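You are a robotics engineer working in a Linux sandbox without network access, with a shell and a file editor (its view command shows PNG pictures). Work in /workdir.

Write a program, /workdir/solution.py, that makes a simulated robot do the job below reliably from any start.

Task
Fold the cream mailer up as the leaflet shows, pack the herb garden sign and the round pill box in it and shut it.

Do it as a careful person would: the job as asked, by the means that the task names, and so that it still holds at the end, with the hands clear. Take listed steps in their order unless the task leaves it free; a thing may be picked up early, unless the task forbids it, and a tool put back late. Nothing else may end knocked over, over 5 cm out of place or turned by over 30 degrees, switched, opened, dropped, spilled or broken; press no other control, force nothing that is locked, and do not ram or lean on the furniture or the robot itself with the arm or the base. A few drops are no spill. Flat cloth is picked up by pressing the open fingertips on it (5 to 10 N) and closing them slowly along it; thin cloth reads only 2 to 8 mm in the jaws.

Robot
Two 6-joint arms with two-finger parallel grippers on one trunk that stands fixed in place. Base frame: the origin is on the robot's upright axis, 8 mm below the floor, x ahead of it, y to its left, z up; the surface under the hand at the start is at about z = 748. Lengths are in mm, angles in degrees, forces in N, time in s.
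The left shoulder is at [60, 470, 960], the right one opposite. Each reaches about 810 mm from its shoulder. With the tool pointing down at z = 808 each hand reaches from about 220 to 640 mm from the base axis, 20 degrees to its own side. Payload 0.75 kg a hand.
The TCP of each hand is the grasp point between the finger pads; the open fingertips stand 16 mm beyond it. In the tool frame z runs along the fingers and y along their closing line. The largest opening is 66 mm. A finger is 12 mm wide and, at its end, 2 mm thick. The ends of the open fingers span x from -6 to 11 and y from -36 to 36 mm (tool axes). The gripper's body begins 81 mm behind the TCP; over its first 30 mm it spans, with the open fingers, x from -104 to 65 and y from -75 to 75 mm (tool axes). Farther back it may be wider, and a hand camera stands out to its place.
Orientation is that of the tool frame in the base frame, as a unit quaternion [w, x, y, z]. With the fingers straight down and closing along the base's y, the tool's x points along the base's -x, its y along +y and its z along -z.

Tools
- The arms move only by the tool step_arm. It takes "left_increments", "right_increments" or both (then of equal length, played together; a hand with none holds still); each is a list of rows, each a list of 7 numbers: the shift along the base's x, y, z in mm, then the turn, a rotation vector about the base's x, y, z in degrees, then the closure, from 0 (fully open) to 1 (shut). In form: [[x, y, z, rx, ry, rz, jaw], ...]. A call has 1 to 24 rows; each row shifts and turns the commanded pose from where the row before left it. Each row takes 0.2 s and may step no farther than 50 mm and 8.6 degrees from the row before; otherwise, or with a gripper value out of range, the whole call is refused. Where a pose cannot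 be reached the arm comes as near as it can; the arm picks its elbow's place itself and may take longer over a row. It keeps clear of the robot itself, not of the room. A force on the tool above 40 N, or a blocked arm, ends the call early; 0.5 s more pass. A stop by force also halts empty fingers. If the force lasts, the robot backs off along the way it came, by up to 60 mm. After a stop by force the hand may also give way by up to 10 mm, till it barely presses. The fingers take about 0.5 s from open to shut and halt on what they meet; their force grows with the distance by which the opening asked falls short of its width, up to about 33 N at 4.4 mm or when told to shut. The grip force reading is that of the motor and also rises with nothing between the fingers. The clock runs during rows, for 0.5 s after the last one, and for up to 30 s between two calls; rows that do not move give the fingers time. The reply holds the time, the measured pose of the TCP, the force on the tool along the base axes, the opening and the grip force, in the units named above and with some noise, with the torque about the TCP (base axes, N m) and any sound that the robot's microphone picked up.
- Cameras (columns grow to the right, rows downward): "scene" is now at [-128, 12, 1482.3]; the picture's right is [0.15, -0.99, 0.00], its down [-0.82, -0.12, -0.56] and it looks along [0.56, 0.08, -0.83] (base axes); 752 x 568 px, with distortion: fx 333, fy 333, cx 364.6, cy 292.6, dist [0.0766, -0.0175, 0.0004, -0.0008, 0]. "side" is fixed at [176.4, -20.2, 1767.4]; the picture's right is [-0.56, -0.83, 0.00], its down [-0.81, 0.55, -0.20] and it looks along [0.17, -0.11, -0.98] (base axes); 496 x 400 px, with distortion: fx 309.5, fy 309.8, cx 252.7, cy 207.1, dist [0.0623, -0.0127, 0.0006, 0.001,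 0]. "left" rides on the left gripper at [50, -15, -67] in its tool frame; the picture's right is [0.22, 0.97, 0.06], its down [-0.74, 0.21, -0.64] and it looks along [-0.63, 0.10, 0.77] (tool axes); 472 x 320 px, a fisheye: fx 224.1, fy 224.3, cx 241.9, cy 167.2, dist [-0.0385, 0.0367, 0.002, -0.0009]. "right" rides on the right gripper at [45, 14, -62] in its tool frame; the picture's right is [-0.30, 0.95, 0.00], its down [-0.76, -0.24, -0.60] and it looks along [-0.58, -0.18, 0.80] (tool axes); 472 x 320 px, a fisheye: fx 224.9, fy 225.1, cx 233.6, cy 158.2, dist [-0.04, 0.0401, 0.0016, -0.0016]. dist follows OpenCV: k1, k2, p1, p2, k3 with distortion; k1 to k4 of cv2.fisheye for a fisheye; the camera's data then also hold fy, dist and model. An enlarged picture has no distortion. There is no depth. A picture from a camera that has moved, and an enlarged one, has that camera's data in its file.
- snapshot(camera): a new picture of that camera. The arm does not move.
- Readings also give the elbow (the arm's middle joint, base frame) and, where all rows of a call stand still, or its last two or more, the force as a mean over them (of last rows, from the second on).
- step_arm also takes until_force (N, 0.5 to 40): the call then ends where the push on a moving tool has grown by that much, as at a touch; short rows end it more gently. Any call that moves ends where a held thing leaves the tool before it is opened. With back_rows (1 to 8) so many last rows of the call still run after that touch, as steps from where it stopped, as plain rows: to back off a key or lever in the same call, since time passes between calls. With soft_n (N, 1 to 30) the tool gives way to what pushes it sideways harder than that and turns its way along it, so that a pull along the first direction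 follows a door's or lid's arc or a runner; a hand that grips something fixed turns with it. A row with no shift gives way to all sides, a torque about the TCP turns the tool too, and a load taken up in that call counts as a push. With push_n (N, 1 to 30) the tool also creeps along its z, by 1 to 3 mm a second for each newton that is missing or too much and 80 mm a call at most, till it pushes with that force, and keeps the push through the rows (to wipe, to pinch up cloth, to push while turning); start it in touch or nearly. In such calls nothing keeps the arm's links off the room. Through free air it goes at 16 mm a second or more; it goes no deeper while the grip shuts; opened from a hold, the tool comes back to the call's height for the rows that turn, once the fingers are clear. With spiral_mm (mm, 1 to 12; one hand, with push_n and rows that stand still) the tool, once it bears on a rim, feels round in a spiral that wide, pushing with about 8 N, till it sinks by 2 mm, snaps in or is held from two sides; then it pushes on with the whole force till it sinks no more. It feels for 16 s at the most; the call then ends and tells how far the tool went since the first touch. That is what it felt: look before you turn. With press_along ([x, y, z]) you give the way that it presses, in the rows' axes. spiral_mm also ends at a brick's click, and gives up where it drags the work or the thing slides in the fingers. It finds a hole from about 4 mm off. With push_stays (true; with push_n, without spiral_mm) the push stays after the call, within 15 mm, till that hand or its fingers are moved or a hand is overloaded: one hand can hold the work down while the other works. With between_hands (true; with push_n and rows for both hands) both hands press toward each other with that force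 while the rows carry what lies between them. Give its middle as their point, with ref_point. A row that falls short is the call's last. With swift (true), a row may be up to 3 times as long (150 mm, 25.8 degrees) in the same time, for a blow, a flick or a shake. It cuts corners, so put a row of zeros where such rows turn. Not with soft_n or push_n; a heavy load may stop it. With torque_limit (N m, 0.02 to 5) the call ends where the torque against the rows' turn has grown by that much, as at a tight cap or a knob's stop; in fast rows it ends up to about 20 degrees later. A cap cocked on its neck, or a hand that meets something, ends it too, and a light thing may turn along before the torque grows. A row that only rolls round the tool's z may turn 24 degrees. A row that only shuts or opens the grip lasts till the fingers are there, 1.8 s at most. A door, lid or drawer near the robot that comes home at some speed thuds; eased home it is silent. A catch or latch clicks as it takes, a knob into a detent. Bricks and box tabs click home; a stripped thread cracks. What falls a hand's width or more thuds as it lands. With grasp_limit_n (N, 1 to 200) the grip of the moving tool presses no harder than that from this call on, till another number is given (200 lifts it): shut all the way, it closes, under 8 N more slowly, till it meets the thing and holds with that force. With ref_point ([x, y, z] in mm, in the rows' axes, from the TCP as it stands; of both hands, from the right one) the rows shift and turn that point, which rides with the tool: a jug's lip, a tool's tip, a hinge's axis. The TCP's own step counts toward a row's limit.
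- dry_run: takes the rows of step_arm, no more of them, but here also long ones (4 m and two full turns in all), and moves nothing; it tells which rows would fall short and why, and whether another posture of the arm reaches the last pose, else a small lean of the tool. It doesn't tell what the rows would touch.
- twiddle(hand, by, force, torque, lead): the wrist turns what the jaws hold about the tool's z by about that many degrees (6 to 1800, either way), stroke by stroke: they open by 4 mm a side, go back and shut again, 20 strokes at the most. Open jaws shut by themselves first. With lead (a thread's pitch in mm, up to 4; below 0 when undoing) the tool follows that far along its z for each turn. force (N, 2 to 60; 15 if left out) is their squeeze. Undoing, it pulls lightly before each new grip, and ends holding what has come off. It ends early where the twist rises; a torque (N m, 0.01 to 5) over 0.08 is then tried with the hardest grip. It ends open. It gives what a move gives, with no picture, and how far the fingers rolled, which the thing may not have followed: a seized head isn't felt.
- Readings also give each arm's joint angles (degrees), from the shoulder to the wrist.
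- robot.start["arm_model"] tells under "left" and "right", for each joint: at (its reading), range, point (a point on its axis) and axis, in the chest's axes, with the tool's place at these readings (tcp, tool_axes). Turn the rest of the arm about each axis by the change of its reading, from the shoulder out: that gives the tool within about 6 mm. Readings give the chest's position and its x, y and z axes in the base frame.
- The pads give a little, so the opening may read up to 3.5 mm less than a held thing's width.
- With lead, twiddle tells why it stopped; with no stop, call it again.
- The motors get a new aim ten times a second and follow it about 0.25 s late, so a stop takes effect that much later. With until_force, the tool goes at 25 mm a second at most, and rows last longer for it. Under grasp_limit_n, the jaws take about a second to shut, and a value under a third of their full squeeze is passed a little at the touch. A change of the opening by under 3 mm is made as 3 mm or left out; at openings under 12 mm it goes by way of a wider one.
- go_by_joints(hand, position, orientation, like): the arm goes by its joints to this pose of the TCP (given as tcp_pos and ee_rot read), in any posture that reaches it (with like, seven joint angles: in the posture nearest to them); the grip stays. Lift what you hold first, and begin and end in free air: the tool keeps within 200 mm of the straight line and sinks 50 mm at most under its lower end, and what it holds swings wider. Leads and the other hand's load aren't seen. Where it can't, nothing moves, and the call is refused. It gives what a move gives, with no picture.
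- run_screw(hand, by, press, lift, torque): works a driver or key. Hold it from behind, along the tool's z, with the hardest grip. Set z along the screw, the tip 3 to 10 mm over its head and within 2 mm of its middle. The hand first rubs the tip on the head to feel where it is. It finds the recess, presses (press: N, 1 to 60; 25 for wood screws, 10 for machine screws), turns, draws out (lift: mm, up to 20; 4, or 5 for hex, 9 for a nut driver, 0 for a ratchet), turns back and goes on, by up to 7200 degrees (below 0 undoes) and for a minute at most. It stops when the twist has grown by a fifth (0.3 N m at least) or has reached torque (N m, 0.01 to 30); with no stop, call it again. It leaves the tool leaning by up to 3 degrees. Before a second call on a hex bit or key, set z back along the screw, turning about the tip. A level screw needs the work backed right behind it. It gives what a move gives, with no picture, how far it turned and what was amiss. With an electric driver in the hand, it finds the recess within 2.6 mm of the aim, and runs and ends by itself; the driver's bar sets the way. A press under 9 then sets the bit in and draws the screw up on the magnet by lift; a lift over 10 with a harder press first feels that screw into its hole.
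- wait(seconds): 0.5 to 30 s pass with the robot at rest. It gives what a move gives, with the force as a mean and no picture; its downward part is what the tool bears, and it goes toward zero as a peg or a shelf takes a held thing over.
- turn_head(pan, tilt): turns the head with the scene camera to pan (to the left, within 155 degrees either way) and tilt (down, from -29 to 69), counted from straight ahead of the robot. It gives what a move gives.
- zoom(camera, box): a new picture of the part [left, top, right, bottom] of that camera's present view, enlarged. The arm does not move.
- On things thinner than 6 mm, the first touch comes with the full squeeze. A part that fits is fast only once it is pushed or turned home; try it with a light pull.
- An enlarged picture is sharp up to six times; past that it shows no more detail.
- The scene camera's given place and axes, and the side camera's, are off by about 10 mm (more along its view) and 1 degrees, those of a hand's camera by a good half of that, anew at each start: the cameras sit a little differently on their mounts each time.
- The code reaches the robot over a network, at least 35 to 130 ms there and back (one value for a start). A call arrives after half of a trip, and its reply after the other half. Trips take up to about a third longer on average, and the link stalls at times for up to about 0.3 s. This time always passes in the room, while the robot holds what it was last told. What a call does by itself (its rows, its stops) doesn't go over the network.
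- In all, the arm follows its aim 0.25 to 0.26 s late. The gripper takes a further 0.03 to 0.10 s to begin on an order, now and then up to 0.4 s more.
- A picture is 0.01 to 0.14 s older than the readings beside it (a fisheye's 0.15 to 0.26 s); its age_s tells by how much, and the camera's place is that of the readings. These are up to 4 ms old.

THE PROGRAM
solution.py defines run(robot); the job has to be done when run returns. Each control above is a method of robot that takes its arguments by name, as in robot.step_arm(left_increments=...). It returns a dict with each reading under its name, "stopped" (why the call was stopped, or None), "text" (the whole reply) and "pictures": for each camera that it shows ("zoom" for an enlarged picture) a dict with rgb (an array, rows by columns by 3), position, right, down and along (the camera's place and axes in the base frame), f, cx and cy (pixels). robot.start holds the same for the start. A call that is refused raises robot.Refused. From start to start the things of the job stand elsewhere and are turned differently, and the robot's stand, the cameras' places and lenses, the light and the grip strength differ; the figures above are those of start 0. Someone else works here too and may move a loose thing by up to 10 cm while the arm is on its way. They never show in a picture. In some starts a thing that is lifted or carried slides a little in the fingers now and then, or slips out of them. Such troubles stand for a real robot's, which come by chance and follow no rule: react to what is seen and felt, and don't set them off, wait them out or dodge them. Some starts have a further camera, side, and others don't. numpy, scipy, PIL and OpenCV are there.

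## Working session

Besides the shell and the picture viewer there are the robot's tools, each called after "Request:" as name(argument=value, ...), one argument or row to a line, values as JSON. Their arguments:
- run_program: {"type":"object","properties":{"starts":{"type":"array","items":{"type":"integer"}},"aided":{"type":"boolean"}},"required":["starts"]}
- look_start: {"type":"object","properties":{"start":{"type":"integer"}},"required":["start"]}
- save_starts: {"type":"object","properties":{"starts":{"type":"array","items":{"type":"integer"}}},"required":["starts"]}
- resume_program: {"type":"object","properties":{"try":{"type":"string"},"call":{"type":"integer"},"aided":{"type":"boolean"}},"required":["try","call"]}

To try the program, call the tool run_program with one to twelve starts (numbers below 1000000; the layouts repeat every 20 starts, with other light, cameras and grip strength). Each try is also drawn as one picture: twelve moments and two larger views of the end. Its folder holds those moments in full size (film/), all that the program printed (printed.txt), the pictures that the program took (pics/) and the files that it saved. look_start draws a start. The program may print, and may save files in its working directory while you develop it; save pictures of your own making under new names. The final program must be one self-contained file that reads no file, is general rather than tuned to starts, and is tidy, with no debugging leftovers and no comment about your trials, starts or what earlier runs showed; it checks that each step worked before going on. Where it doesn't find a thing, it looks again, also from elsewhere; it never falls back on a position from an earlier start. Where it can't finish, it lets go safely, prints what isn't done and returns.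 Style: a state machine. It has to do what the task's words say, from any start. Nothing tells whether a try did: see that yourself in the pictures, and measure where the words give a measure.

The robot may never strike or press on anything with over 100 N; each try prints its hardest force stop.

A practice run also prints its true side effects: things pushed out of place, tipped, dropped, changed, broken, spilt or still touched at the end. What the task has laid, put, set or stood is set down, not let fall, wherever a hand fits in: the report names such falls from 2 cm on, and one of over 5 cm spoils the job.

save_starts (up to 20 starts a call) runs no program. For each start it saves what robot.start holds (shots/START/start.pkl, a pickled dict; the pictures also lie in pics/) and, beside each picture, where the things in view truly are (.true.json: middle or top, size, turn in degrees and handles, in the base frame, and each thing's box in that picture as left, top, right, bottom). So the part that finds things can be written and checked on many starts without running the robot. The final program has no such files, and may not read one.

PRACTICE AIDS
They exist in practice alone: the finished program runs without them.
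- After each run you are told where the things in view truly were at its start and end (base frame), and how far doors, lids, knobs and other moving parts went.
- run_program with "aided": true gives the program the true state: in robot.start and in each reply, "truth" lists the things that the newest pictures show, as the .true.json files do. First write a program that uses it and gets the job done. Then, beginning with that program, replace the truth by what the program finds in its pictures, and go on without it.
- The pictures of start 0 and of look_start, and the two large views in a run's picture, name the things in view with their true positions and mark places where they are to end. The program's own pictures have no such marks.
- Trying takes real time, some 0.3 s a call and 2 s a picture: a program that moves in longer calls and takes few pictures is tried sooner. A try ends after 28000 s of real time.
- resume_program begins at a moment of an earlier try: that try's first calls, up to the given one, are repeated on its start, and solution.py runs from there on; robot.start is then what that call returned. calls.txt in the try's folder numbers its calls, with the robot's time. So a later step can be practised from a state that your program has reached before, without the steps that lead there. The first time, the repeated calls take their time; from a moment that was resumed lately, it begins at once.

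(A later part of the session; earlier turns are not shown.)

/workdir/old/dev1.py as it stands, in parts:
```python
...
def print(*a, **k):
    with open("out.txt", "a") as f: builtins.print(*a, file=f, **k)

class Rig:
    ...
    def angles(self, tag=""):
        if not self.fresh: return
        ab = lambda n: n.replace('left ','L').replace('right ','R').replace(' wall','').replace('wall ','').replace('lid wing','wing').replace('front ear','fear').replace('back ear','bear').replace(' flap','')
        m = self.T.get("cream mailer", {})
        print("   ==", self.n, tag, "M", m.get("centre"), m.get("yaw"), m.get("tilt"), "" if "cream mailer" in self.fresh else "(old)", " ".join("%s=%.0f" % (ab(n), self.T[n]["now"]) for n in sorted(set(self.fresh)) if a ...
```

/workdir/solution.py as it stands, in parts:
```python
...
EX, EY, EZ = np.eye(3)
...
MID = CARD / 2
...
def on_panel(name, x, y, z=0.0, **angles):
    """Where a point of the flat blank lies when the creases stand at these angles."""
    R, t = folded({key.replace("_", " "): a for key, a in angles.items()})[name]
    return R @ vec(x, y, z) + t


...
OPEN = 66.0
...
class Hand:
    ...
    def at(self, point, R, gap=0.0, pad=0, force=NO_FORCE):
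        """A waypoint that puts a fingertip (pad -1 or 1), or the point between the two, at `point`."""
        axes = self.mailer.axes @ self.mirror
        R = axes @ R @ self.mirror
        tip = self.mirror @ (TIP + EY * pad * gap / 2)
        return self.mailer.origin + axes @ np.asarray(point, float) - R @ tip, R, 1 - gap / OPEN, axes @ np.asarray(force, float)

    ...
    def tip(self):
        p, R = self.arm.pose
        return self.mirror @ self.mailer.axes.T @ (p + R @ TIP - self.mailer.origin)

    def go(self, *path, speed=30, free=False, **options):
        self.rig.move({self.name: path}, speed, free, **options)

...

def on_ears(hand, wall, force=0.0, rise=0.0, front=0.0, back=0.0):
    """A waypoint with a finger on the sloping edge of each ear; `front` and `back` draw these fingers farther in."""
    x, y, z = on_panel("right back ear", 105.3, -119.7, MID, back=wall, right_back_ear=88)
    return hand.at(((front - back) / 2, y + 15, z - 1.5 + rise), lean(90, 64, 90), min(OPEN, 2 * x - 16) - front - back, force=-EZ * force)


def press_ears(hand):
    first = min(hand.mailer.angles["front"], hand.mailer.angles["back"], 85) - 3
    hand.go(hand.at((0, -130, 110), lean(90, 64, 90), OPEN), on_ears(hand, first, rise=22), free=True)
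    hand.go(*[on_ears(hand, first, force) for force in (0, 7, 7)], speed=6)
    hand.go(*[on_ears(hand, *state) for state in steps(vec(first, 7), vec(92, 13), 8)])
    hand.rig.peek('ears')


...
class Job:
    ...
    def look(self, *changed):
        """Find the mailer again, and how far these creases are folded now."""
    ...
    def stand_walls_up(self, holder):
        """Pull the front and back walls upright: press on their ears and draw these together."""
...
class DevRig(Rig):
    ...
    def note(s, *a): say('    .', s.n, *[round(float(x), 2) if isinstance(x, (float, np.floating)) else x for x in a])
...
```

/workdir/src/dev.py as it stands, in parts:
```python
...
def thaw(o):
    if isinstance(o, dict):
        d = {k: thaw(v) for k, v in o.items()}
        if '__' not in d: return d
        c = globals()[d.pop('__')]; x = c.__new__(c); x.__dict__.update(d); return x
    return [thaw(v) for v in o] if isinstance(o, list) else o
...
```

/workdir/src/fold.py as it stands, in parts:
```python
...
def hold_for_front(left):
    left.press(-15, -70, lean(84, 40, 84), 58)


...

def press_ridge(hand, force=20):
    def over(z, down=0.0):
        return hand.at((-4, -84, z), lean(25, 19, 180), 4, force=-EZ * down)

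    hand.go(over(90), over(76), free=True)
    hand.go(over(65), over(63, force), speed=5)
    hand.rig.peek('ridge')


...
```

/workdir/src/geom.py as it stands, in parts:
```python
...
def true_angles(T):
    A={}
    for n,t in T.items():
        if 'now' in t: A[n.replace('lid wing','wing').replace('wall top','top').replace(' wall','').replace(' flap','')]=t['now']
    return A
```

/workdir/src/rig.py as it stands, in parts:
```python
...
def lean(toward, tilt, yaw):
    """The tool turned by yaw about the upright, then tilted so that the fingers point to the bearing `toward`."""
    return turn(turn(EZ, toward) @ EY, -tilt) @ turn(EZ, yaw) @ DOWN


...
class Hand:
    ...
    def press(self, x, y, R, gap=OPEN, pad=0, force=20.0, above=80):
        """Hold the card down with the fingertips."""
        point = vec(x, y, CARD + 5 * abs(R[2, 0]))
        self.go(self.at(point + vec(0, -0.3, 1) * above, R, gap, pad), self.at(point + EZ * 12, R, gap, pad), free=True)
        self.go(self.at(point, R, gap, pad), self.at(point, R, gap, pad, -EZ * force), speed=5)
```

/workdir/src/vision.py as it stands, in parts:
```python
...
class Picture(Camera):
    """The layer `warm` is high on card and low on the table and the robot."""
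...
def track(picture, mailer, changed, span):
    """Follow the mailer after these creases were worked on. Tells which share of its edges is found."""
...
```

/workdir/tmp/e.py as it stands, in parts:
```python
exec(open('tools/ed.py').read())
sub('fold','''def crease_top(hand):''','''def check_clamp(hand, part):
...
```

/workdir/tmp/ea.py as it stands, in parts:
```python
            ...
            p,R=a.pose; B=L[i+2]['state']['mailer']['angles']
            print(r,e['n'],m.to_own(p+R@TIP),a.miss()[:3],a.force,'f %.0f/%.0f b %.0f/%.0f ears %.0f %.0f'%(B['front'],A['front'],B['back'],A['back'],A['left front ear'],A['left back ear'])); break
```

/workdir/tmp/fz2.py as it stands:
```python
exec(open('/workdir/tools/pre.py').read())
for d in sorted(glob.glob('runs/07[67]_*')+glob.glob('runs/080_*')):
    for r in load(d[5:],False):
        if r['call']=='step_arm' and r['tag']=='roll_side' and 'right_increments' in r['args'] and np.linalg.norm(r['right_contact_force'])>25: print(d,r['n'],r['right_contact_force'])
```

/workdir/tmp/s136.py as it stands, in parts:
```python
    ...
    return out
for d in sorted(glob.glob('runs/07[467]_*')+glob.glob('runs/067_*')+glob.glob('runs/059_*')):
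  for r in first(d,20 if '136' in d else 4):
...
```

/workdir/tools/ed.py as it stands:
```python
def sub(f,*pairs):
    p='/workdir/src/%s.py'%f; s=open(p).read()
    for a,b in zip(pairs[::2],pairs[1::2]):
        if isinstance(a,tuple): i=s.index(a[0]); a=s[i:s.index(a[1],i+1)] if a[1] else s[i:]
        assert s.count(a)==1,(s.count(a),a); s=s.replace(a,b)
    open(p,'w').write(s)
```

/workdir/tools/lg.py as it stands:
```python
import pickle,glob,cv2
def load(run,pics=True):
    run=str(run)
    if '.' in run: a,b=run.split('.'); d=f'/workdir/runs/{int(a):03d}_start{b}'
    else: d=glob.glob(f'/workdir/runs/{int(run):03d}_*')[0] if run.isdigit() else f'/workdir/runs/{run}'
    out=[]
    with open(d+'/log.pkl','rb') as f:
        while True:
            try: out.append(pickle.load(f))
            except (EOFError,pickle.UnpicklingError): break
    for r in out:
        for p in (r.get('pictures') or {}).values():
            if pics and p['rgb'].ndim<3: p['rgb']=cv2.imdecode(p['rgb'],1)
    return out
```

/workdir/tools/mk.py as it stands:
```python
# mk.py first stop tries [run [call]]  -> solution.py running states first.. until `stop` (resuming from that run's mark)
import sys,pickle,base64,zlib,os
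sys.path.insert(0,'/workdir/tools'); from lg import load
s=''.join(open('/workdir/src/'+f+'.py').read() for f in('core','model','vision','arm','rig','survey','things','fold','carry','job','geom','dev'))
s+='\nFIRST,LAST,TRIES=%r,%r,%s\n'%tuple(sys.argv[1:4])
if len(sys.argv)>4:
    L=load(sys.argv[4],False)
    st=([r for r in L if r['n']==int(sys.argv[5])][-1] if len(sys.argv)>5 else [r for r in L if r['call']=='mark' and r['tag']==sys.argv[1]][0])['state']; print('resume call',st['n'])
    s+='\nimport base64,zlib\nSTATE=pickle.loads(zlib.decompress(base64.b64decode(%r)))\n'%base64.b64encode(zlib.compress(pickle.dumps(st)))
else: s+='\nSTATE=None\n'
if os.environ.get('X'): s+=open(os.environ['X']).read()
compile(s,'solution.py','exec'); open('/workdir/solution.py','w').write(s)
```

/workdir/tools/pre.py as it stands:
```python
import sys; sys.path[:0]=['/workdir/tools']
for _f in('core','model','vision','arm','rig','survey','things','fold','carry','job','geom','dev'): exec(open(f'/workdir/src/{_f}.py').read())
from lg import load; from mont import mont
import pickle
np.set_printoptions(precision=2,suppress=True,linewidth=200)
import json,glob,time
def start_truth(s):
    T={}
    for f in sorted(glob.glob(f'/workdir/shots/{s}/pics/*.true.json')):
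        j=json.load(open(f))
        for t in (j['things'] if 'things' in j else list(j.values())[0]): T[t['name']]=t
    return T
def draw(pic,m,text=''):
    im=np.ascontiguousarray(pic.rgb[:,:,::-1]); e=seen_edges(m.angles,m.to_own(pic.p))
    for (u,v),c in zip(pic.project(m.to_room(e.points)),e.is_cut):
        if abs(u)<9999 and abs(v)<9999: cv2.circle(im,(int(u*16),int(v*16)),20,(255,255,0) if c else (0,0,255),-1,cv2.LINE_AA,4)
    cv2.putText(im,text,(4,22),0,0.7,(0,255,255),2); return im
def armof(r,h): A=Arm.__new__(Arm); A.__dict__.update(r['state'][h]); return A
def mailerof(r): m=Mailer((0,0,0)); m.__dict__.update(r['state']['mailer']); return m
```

```bash
cd /workdir && python3 - <<'E'
exec(open('tools/ed.py').read())
sub('fold',"left.press(-15, -70, lean(84, 40, 84), 58)","left.press(4, -74, lean(82, 40, 82), 58)")
E
sed -n '/right_side/,/left_side/p' runs/080_start203/out.txt | cut -c1-170 | tail -22
cat > tmp/w203.py <<'E'
exec(open('/workdir/tools/pre.py').read())
L=load('80.203',False); r=[r for r in L if r['tag']=='press_ears'][0]
sc=thaw(r['state']['job'])['eyes'].scene; m=mailerof(r); ims=[]
def get(n):
    f='/workdir/runs/078_start203/pics/%03d_zoom'%n; j=json.load(open(f+'.json')); j['rgb']=cv2.imread(f+'.png')[:,:,::-1]
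    return j
print({k:v for k,v in get(279).items() if k!='rgb'})
E
python3 tmp/w203.py
```

```text
   == 263 clamp off [-4.6  0.8] 0.1 Rinner=7 Rtop=3 Router=71
   == 265 crease off [-4.6  0.8] 0.1 Rinner=16 Rtop=92 Router=3
   look 268 0.49 [420.6 -29.7] 1 off [-4.6  0.8] 0.2 Router=30 Rtop=38/47
   look 271 0.68 [420.1 -29.1] 1 off [-4.1  0.2] 0.3 front=67 back=68/66
   == 275 ears off [-4.1  0.2] 0.3 front=84 back=87
   look 276 0.59 [419.8 -29.5] 1 off [-3.8  0.5] 0.2 front=83 back=88
    . 277 ears [6.  2.4] [  0.9 -70.4  48.3] [-4.8  3.5 18.3] 8.2
   look 278 0.58 [419.9 -29.6] 1 off [-3.9  0.6] 0.2 front=87 back=91
   look 279 0.59 [419.9 -29.5] 1 off [-3.9  0.6] 0.2 front=87 back=91
   == 282 raise off [-3.9  0.6] 0.2 Rfear=87 Rinner=37 Rtop=76 Router=66
    . 284 upright 2.5 [ -7.1 -68.6  54.8]
   == 285 over off [-3.9  0.6] 0.2 Rfear=90 Rinner=34 Rtop=69 Router=90 Rbear=90
   == 287 low off [-3.9  0.6] 0.2 Rinner=58 Rtop=98
   == 290 pinch off [-3.9  0.6] 0.2 TILT 1 Rinner=110 Rtop=70
    . 291 stroke 12 14.48 17.7 8.4
    . 292 stroke 17 14.3 21.0 8.4
   !! 293 stroke_down ['heard: click, click']
    . 293 stroke 22 13.6 23.2 8.4
   == 294 press off [-3.9 -0.4] 0.2 Rinner=100 Rtop=80
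    . 296 ['click', 'click']
   look 301 0.66 [421.1 -29.8] 1 off [-4.1 -0.1] 0.1 
# 302 t=446 left_side
{'position': [-126.3, 0.1, 1483.2], 'right': [0.0013, -1.0, 0.0], 'down': [-0.8194, -0.0011, -0.5732], 'along': [0.5732, 0.0008, -0.8194], 'f': 1538.7, 'cx': 402.4, 'cy': 502.8, 'age_s': 0.032}
```

```bash
cd /workdir && sed -i '$d' tmp/w203.py && cat >> tmp/w203.py <<'E'
for n,ch in ((279,0),(283,0),(285,0),(287,0),(289,0),(311,('right outer','right top','right inner')),(318,0),(322,0),(324,0),(326,0),(328,0)):
    p=Picture(get(n)); p.p,p.R=sc.p,sc.R; ch=ch or ('front','back')
    s=track(p,m,ch,20); print(n,'%.2f'%s,m.origin[:2],round(m.yaw,1),{k:round(m.angles[k],1) for k in ch+('lid',)})
    if n in(283,289,322,326): ims.append(draw(p,m,str(n))[90:560,130:752])
cv2.imwrite('tmp/m.png',np.vstack([np.hstack(ims[:2]),np.hstack(ims[2:])]))
E
python3 tmp/w203.py
```

```text
279 0.62 [419.38 -27.81] 1.2 {'front': np.float64(69.5), 'back': np.float64(69.2), 'lid': np.float64(0.1)}
283 0.56 [419.12 -28.3 ] 1.2 {'front': np.float64(83.8), 'back': np.float64(89.3), 'lid': np.float64(-0.1)}
285 0.54 [419.11 -28.24] 1.2 {'front': np.float64(86.8), 'back': np.float64(92.0), 'lid': np.float64(-0.5)}
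287 0.53 [419.17 -28.27] 1.2 {'front': np.float64(86.3), 'back': np.float64(93.1), 'lid': np.float64(-0.1)}
289 0.54 [419.19 -28.21] 1.2 {'front': np.float64(86.3), 'back': np.float64(93.1), 'lid': np.float64(-0.2)}
311 0.44 [423.66 -23.8 ] 1.1 {'right outer': np.float64(46.9), 'right top': np.float64(68.3), 'right inner': np.float64(12.7), 'lid': np.float64(-0.2)}
318 0.74 [423.71 -23.26] 1.2 {'front': np.float64(74.0), 'back': np.float64(76.7), 'lid': np.float64(-0.7)}
322 0.62 [423.64 -24.06] 1.2 {'front': np.float64(86.8), 'back': np.float64(92.8), 'lid': np.float64(0.1)}
324 0.62 [423.82 -24.18] 1.2 {'front': np.float64(82.8), 'back': np.float64(92.3), 'lid': np.float64(1.0)}
326 0.61 [424.05 -24.19] 1.2 {'front': np.float64(74.0), 'back': np.float64(92.3), 'lid': np.float64(1.1)}
328 0.61 [424.12 -24.26] 1.2 {'front': np.float64(74.0), 'back': np.float64(92.4), 'lid': np.float64(0.9)}
```

View /workdir/tmp/m.png

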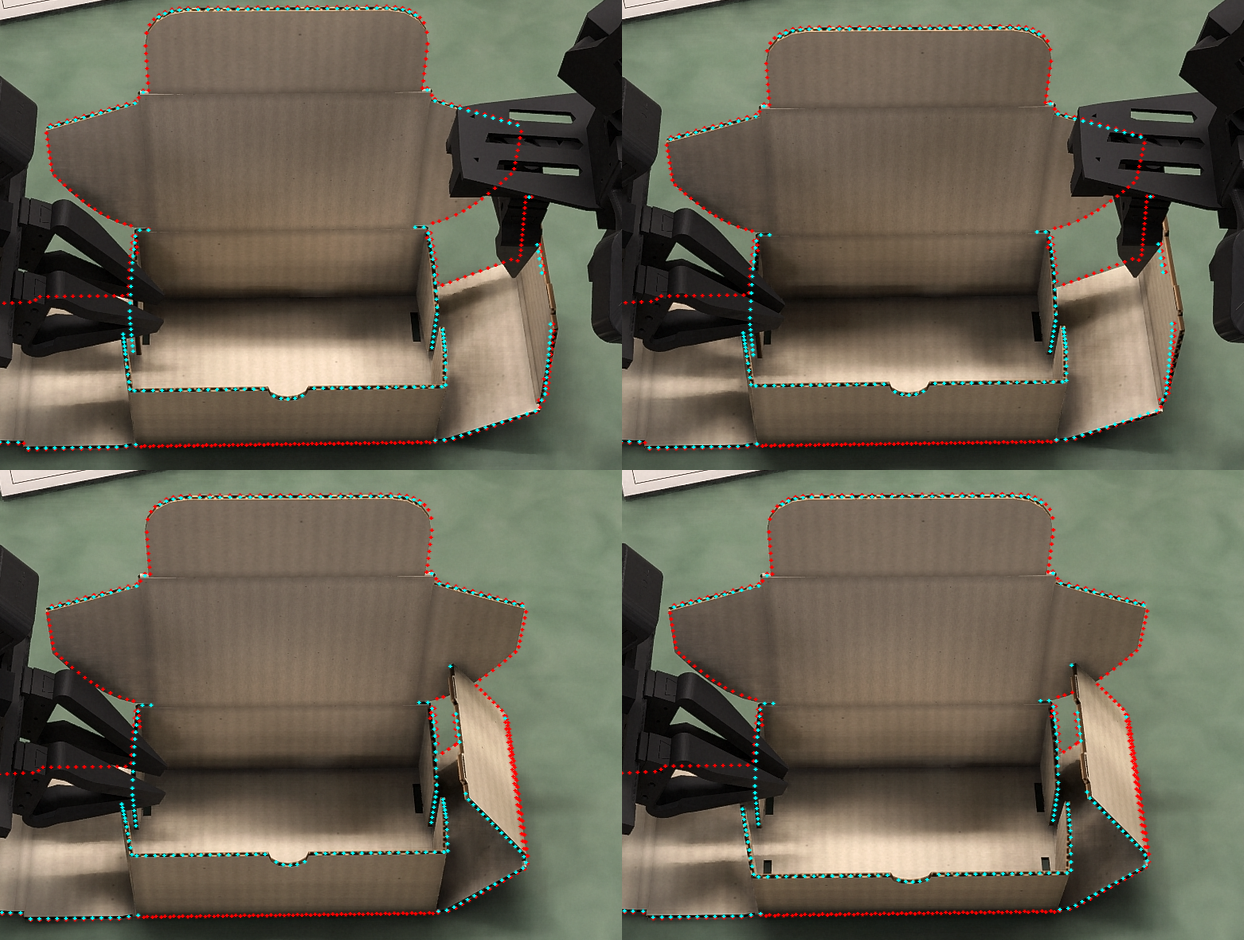

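```bash
cd /workdir && cat > tmp/walls.py <<'E'
exec(open('/workdir/tools/pre.py').read())
for d in sorted(glob.glob('runs/067_*')+glob.glob('runs/07[467]_*')+glob.glob('runs/080_*')):
    L=load(d[5:],False); out=[]; on=False; st=''
    for r,nx in zip(L,L[1:]):
        if r['call']=='mark': st=r['tag']
        if st!='right_side': continue
        if r['tag']=='press_ears' and not on: on=True; out.append('|')
        if on and r['call']=='zoom' and r['tag']=='look':
            A=true_angles(r['state']['T']); B=nx['state']['mailer']['angles']; s='%.0f/%.0f'%(A['front'],A['back'])
            if out[-1][:5]!=s: out.append(s+'(%.1f)'%B['front'])
        if r['tag'] in('roll_side','stroke_down','wring','press_ridge','trouble'):
            on=False
            if r['tag'][:4] not in out[-2:]: out.append(r['tag'][:4])
        if 'click' in r.get('text',''): out.append('CLICK')
    print(d[5:].replace('_start','.'),' '.join(o for o in out if o!='roll'))
E
python3 tmp/walls.py | cut -c1-150
```

```text
067.0 stro CLICK
067.1 stro CLICK
067.10 stro CLICK
067.4 stro pres trou stro pres trou stro pres trou stro pres trou
067.5 stro CLICK
067.6 stro CLICK
074.104 | 89/87(88.7) stro CLICK
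074.113 | 91/88(90.1) stro CLICK
074.121 | 88/86(87.4) stro CLICK
074.122 | 90/87(89.2) stro CLICK
074.123 | 88/86(86.9) 88/87(87.2) stro CLICK
074.127 | 85/86(84.5) 86/85(85.2) stro CLICK
074.14 | 84/81(83.8) 84/82(83.5) stro wrin CLICK
074.15 | 85/87(84.8) 85/86(84.8) 86/86(85.6) stro CLICK
076.120 trou | 88/93(87.1) stro wrin CLICK
076.122 | 87/87(86.0) 90/90(89.0) stro CLICK
076.125 | 89/90(88.6) stro CLICK
076.126 trou | 86/88(85.6) 89/92(88.6) stro wrin pres trou
076.128 | 88/85(87.9) 91/88(90.5) stro CLICK
076.129 | 86/88(85.0) 89/91(88.1) stro CLICK
076.130 | 89/85(88.4) 92/88(91.2) stro wrin CLICK
076.131 | 89/86(88.3) 92/89(91.0) stro wrin CLICK
076.132 | 84/84(83.4) 90/90(88.7) stro wrin CLICK
076.134 | 85/87(85.1) 89/90(88.3) stro CLICK
077.126 | 86/86(85.6) 89/90(88.9) stro CLICK
077.129 | 83/85(82.2) 87/89(86.1) 89/90(88.1) stro CLICK
077.131 | 88/89(87.2) stro CLICK
077.135 | 90/85(90.3) 92/87(92.4) 92/84(92.4) stro wrin CLICK
077.136 | 85/88(84.8) 88/91(87.9) stro CLICK
077.137 | 87/85(86.7) 91/88(90.7) stro CLICK
077.138 | 87/88(86.4) 90/91(89.6) stro wrin CLICK
077.139 | 92/90(91.3) stro wrin CLICK
077.144 | 88/87(87.6) stro CLICK
077.147 | 85/86(84.7) 89/90(88.0) stro wrin CLICK
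080.203 | 84/87(83.1) 88/91(87.4) stro CLICK
080.205 | 86/85(85.5) 90/88(89.8) stro CLICK
080.213 | 91/87(90.7) 91/86(90.8) stro CLICK
080.214 | 86/86(85.9) 89/89(89.0) stro CLICK
080.216 | 93/90(92.1) stro wrin CLICK
080.219 | 89/86(88.1) 92/89(91.2) stro wrin CLICK
```

```bash
cd /workdir && grep -E "upright (5|6.5) " runs/07[2467]_*/out.txt runs/080_*/out.txt | sed 's/runs.//; s/out.txt//' | cut -c1-90; grep -n "def stand_walls_up" -A16 src/job.py; grep -n "for inward in" -A9 src/fold.py
```

```text
076_start120/:    . 280 upright 5 [ -7.6 -70.3  58.2]
076_start120/:    . 281 upright 6.5 [ -7.5 -69.3  58.3]
077_start135/:    . 258 upright 5 [ -2.8 -71.6  57. ]
077_start135/:    . 259 upright 6.5 [ -5.5 -67.2  57.8]
080_start216/:    . 261 upright 5 [ -0.4 -74.5  56.4]
080_start216/:    . 262 upright 6.5 [ -0.9 -73.6  56.7]
291:    def stand_walls_up(self, holder):
292-        """Pull the front and back walls upright: press on their ears and draw these together."""
293-        self.look("front", "back")
294-        press_ears(holder)
295-        drawn = np.zeros(2)
296-        for _ in range(3):
297-            walls = vec(*self.look("front", "back"))
298-            if walls.min() > 87:
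299-                break
300-            drawn = np.minimum(drawn + np.clip(90 - walls, 0, 6), 9)
301-            holder.go(*[on_ears(holder, 92, 16, 0, *drawn)] * 3)
302-            self.rig.note('ears', drawn, holder.tip(), holder.arm.force, holder.arm.width)
303-
304-    def side_wall(self, hand, holder):
305-        """Till one side is locked, the other hand keeps the front and back walls upright. Without a click, a wall is pressed home twice."""
306-        rolled = hand.name in self.creased and self.is_rolled(hand)
307-        self.make_room()
278:    for inward in (2.5, 3.7, 5, 6.5):
279-        hand.go(astride(hand, (-89, 52), (-48, 62), inward), speed=7)
280-        hand.rig.note('upright', inward, hand.tip())
281-        if hand.tip()[1] > -70:
282-            break
283-    hand.rig.peek('over')
284-    hand.go(astride(hand, (-89, 40), (-50, 40), inward - 1.5, 2), astride(hand, (-90, 17), (-56, 17)), speed=7)
285-    hand.rig.peek('low')
286-    if hand.tip()[2] > 32:
287-        raise Trouble("the %s inner wall does not roll down" % hand.name)
```

```bash
cd /workdir; grep -A22 "== 25[0-3] ears" runs/080_start216/out.txt | cut -c1-140; grep -B7 -A7 "281 upright" runs/076_start120/out.txt | cut -c1-140; grep -B9 -A3 "!! 313" runs/076_start126/out.txt | cut -c1-140; grep -n "left.press(4" src/fold.py
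```

```text
   == 252 ears off [2.1 3.9] 0.2 front=93 Rfear=88 back=90
   look 253 0.56 [402.9 -24.9] 2 off [2.2 3.9] 0.3 front=92 back=89
   look 254 0.57 [402.8 -24.9] 2 off [2.3 3.9] 0.3 front=92 back=89
   == 257 raise off [2.3 3.9] 0.3 Rinner=28 Rtop=78 Router=69
    259 r miss [ 6.4 -7.  -0.9] F [ -3.9 -10.8   4.1] w 43.6
    . 259 upright 2.5 [ -1.6 -75.7  56.1]
    260 r miss [ 6.6 -6.6 -0.9] F [-1.6 -9.9  1.7] w 43.6
    . 260 upright 3.7 [ -1.3 -75.4  56.1]
    261 r miss [ 7.5 -5.7 -0.6] F [ -1.1 -10.2   2.4] w 44.0
    . 261 upright 5 [ -0.4 -74.5  56.4]
    . 262 upright 6.5 [ -0.9 -73.6  56.7]
   == 263 over off [4.3 4.8] 1.3 Lfear=88 Rinner=34 Rtop=74 Router=81 Lbear=93 Rfear=89
   == 265 low off [4.3 4.8] 1.3 Rinner=62 Rtop=91 Router=89 Rbear=89 back=87
   == 268 pinch off [3.3 4.8] 0.3 TILT 2 Lfear=91 Louter=2 Rinner=104 Rtop=71
    . 269 stroke 12 16.57 13.0 9.2
    . 270 stroke 17 13.45 12.1 9.0
    . 271 stroke 22 9.84 12.3 9.2
   == 272 press off [3.3 4.8] 0.3 Lfear=88 Rinner=106 Rtop=74 Lbear=90
   == 275 up off [3.3 4.8] 0.3 Rinner=104
   !! 277 wring ['heard: click, click']
    . 277 wring 8 [ -5.8 -84.4  44.4] [-2.9 -3.4 11.4] 9.7
   == 278 wring off [2.3 3.9] 0.3 Rinner=100 Rtop=80 Router=90
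    . 280 ['click', 'click']
   == 271 ears off [-1.9  2.9] 0.4 back=93 front=88
   look 272 0.52 [393.8 -29.4] -2 off [-1.8  3.4] 0.5 front=87 back=92
   look 273 0.55 [393.6 -29.3] -1 off [-1.7  3.3] 0.5 front=87 back=93
   == 276 raise off [0.3 3.3] 1.5 Rinner=33 Rtop=73 Router=66 Rbear=89 Rfear=87 Rwing=-2
    . 278 upright 2.5 [ -7.5 -72.1  58. ]
    . 279 upright 3.7 [ -7.7 -70.7  58.2]
    . 280 upright 5 [ -7.6 -70.3  58.2]
    . 281 upright 6.5 [ -7.5 -69.3  58.3]
   == 282 over off [0.3 3.3] 1.5 Lbear=88 Rinner=35 Rtop=66 Router=87 Rfear=89 front=86
   == 284 low off [0.3 3.3] 1.5 Rinner=84 Rtop=69 Router=90
   == 287 pinch off [-0.7  3.3] 0.5 TILT 2 Lbear=90 Louter=2 Rinner=111 Lfear=87
    . 288 stroke 12 16.98 15.1 8.8
    . 289 stroke 17 16.08 15.9 9.0
    . 290 stroke 22 10.99 14.0 9.0
   == 291 press off [-0.7  3.3] 0.5 Lbear=87 Lfear=84
119:    left.press(4, -74, lean(82, 40, 82), 58)
```

```bash
cd /workdir && python3 - <<'E'
exec(open('tools/ed.py').read())
sub('fold',("def on_ears(","def press_ears"),'''def on_ears(hand, wall, force=0.0, rise=0.0, drawn=0.0):
    """A waypoint with a finger on the sloping edge of each ear; `drawn` closes the jaws by that much more."""
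    x, y, z = on_panel("right back ear", 105.3, -119.7, MID, back=wall, right_back_ear=88)
    return hand.at((0, y + 15, z - 1.5 + rise), lean(90, 64, 90), min(OPEN, 2 * x - 16) - drawn, force=-EZ * force)


''')
sub('job',("    def stand_walls_up","    def side_wall"),'''    def stand_walls_up(self, holder):
        """Pull the front and back walls upright by their ears, but not past it, where they would jam the inner wall."""
        self.look("front", "back")
        press_ears(holder)
        drawn = 0.0
        for _ in range(2):
            walls = self.look("front", "back")
            if 86 < min(walls) and max(walls) < 90.8:
                break
            drawn = np.clip(drawn + 2 * (88.3 - np.mean(walls)), -8, 14)
            holder.go(*[on_ears(holder, 92, np.clip(13 + drawn / 2, 11, 16), drawn=drawn)] * 3)
            self.rig.note('ears', drawn, holder.tip(), holder.arm.force, holder.arm.width)

''')
E
python3 tools/mk.py survey left_side 5; tail -3 solution.py
```

```text
FIRST,LAST,TRIES='survey','left_side',5

STATE=None
```

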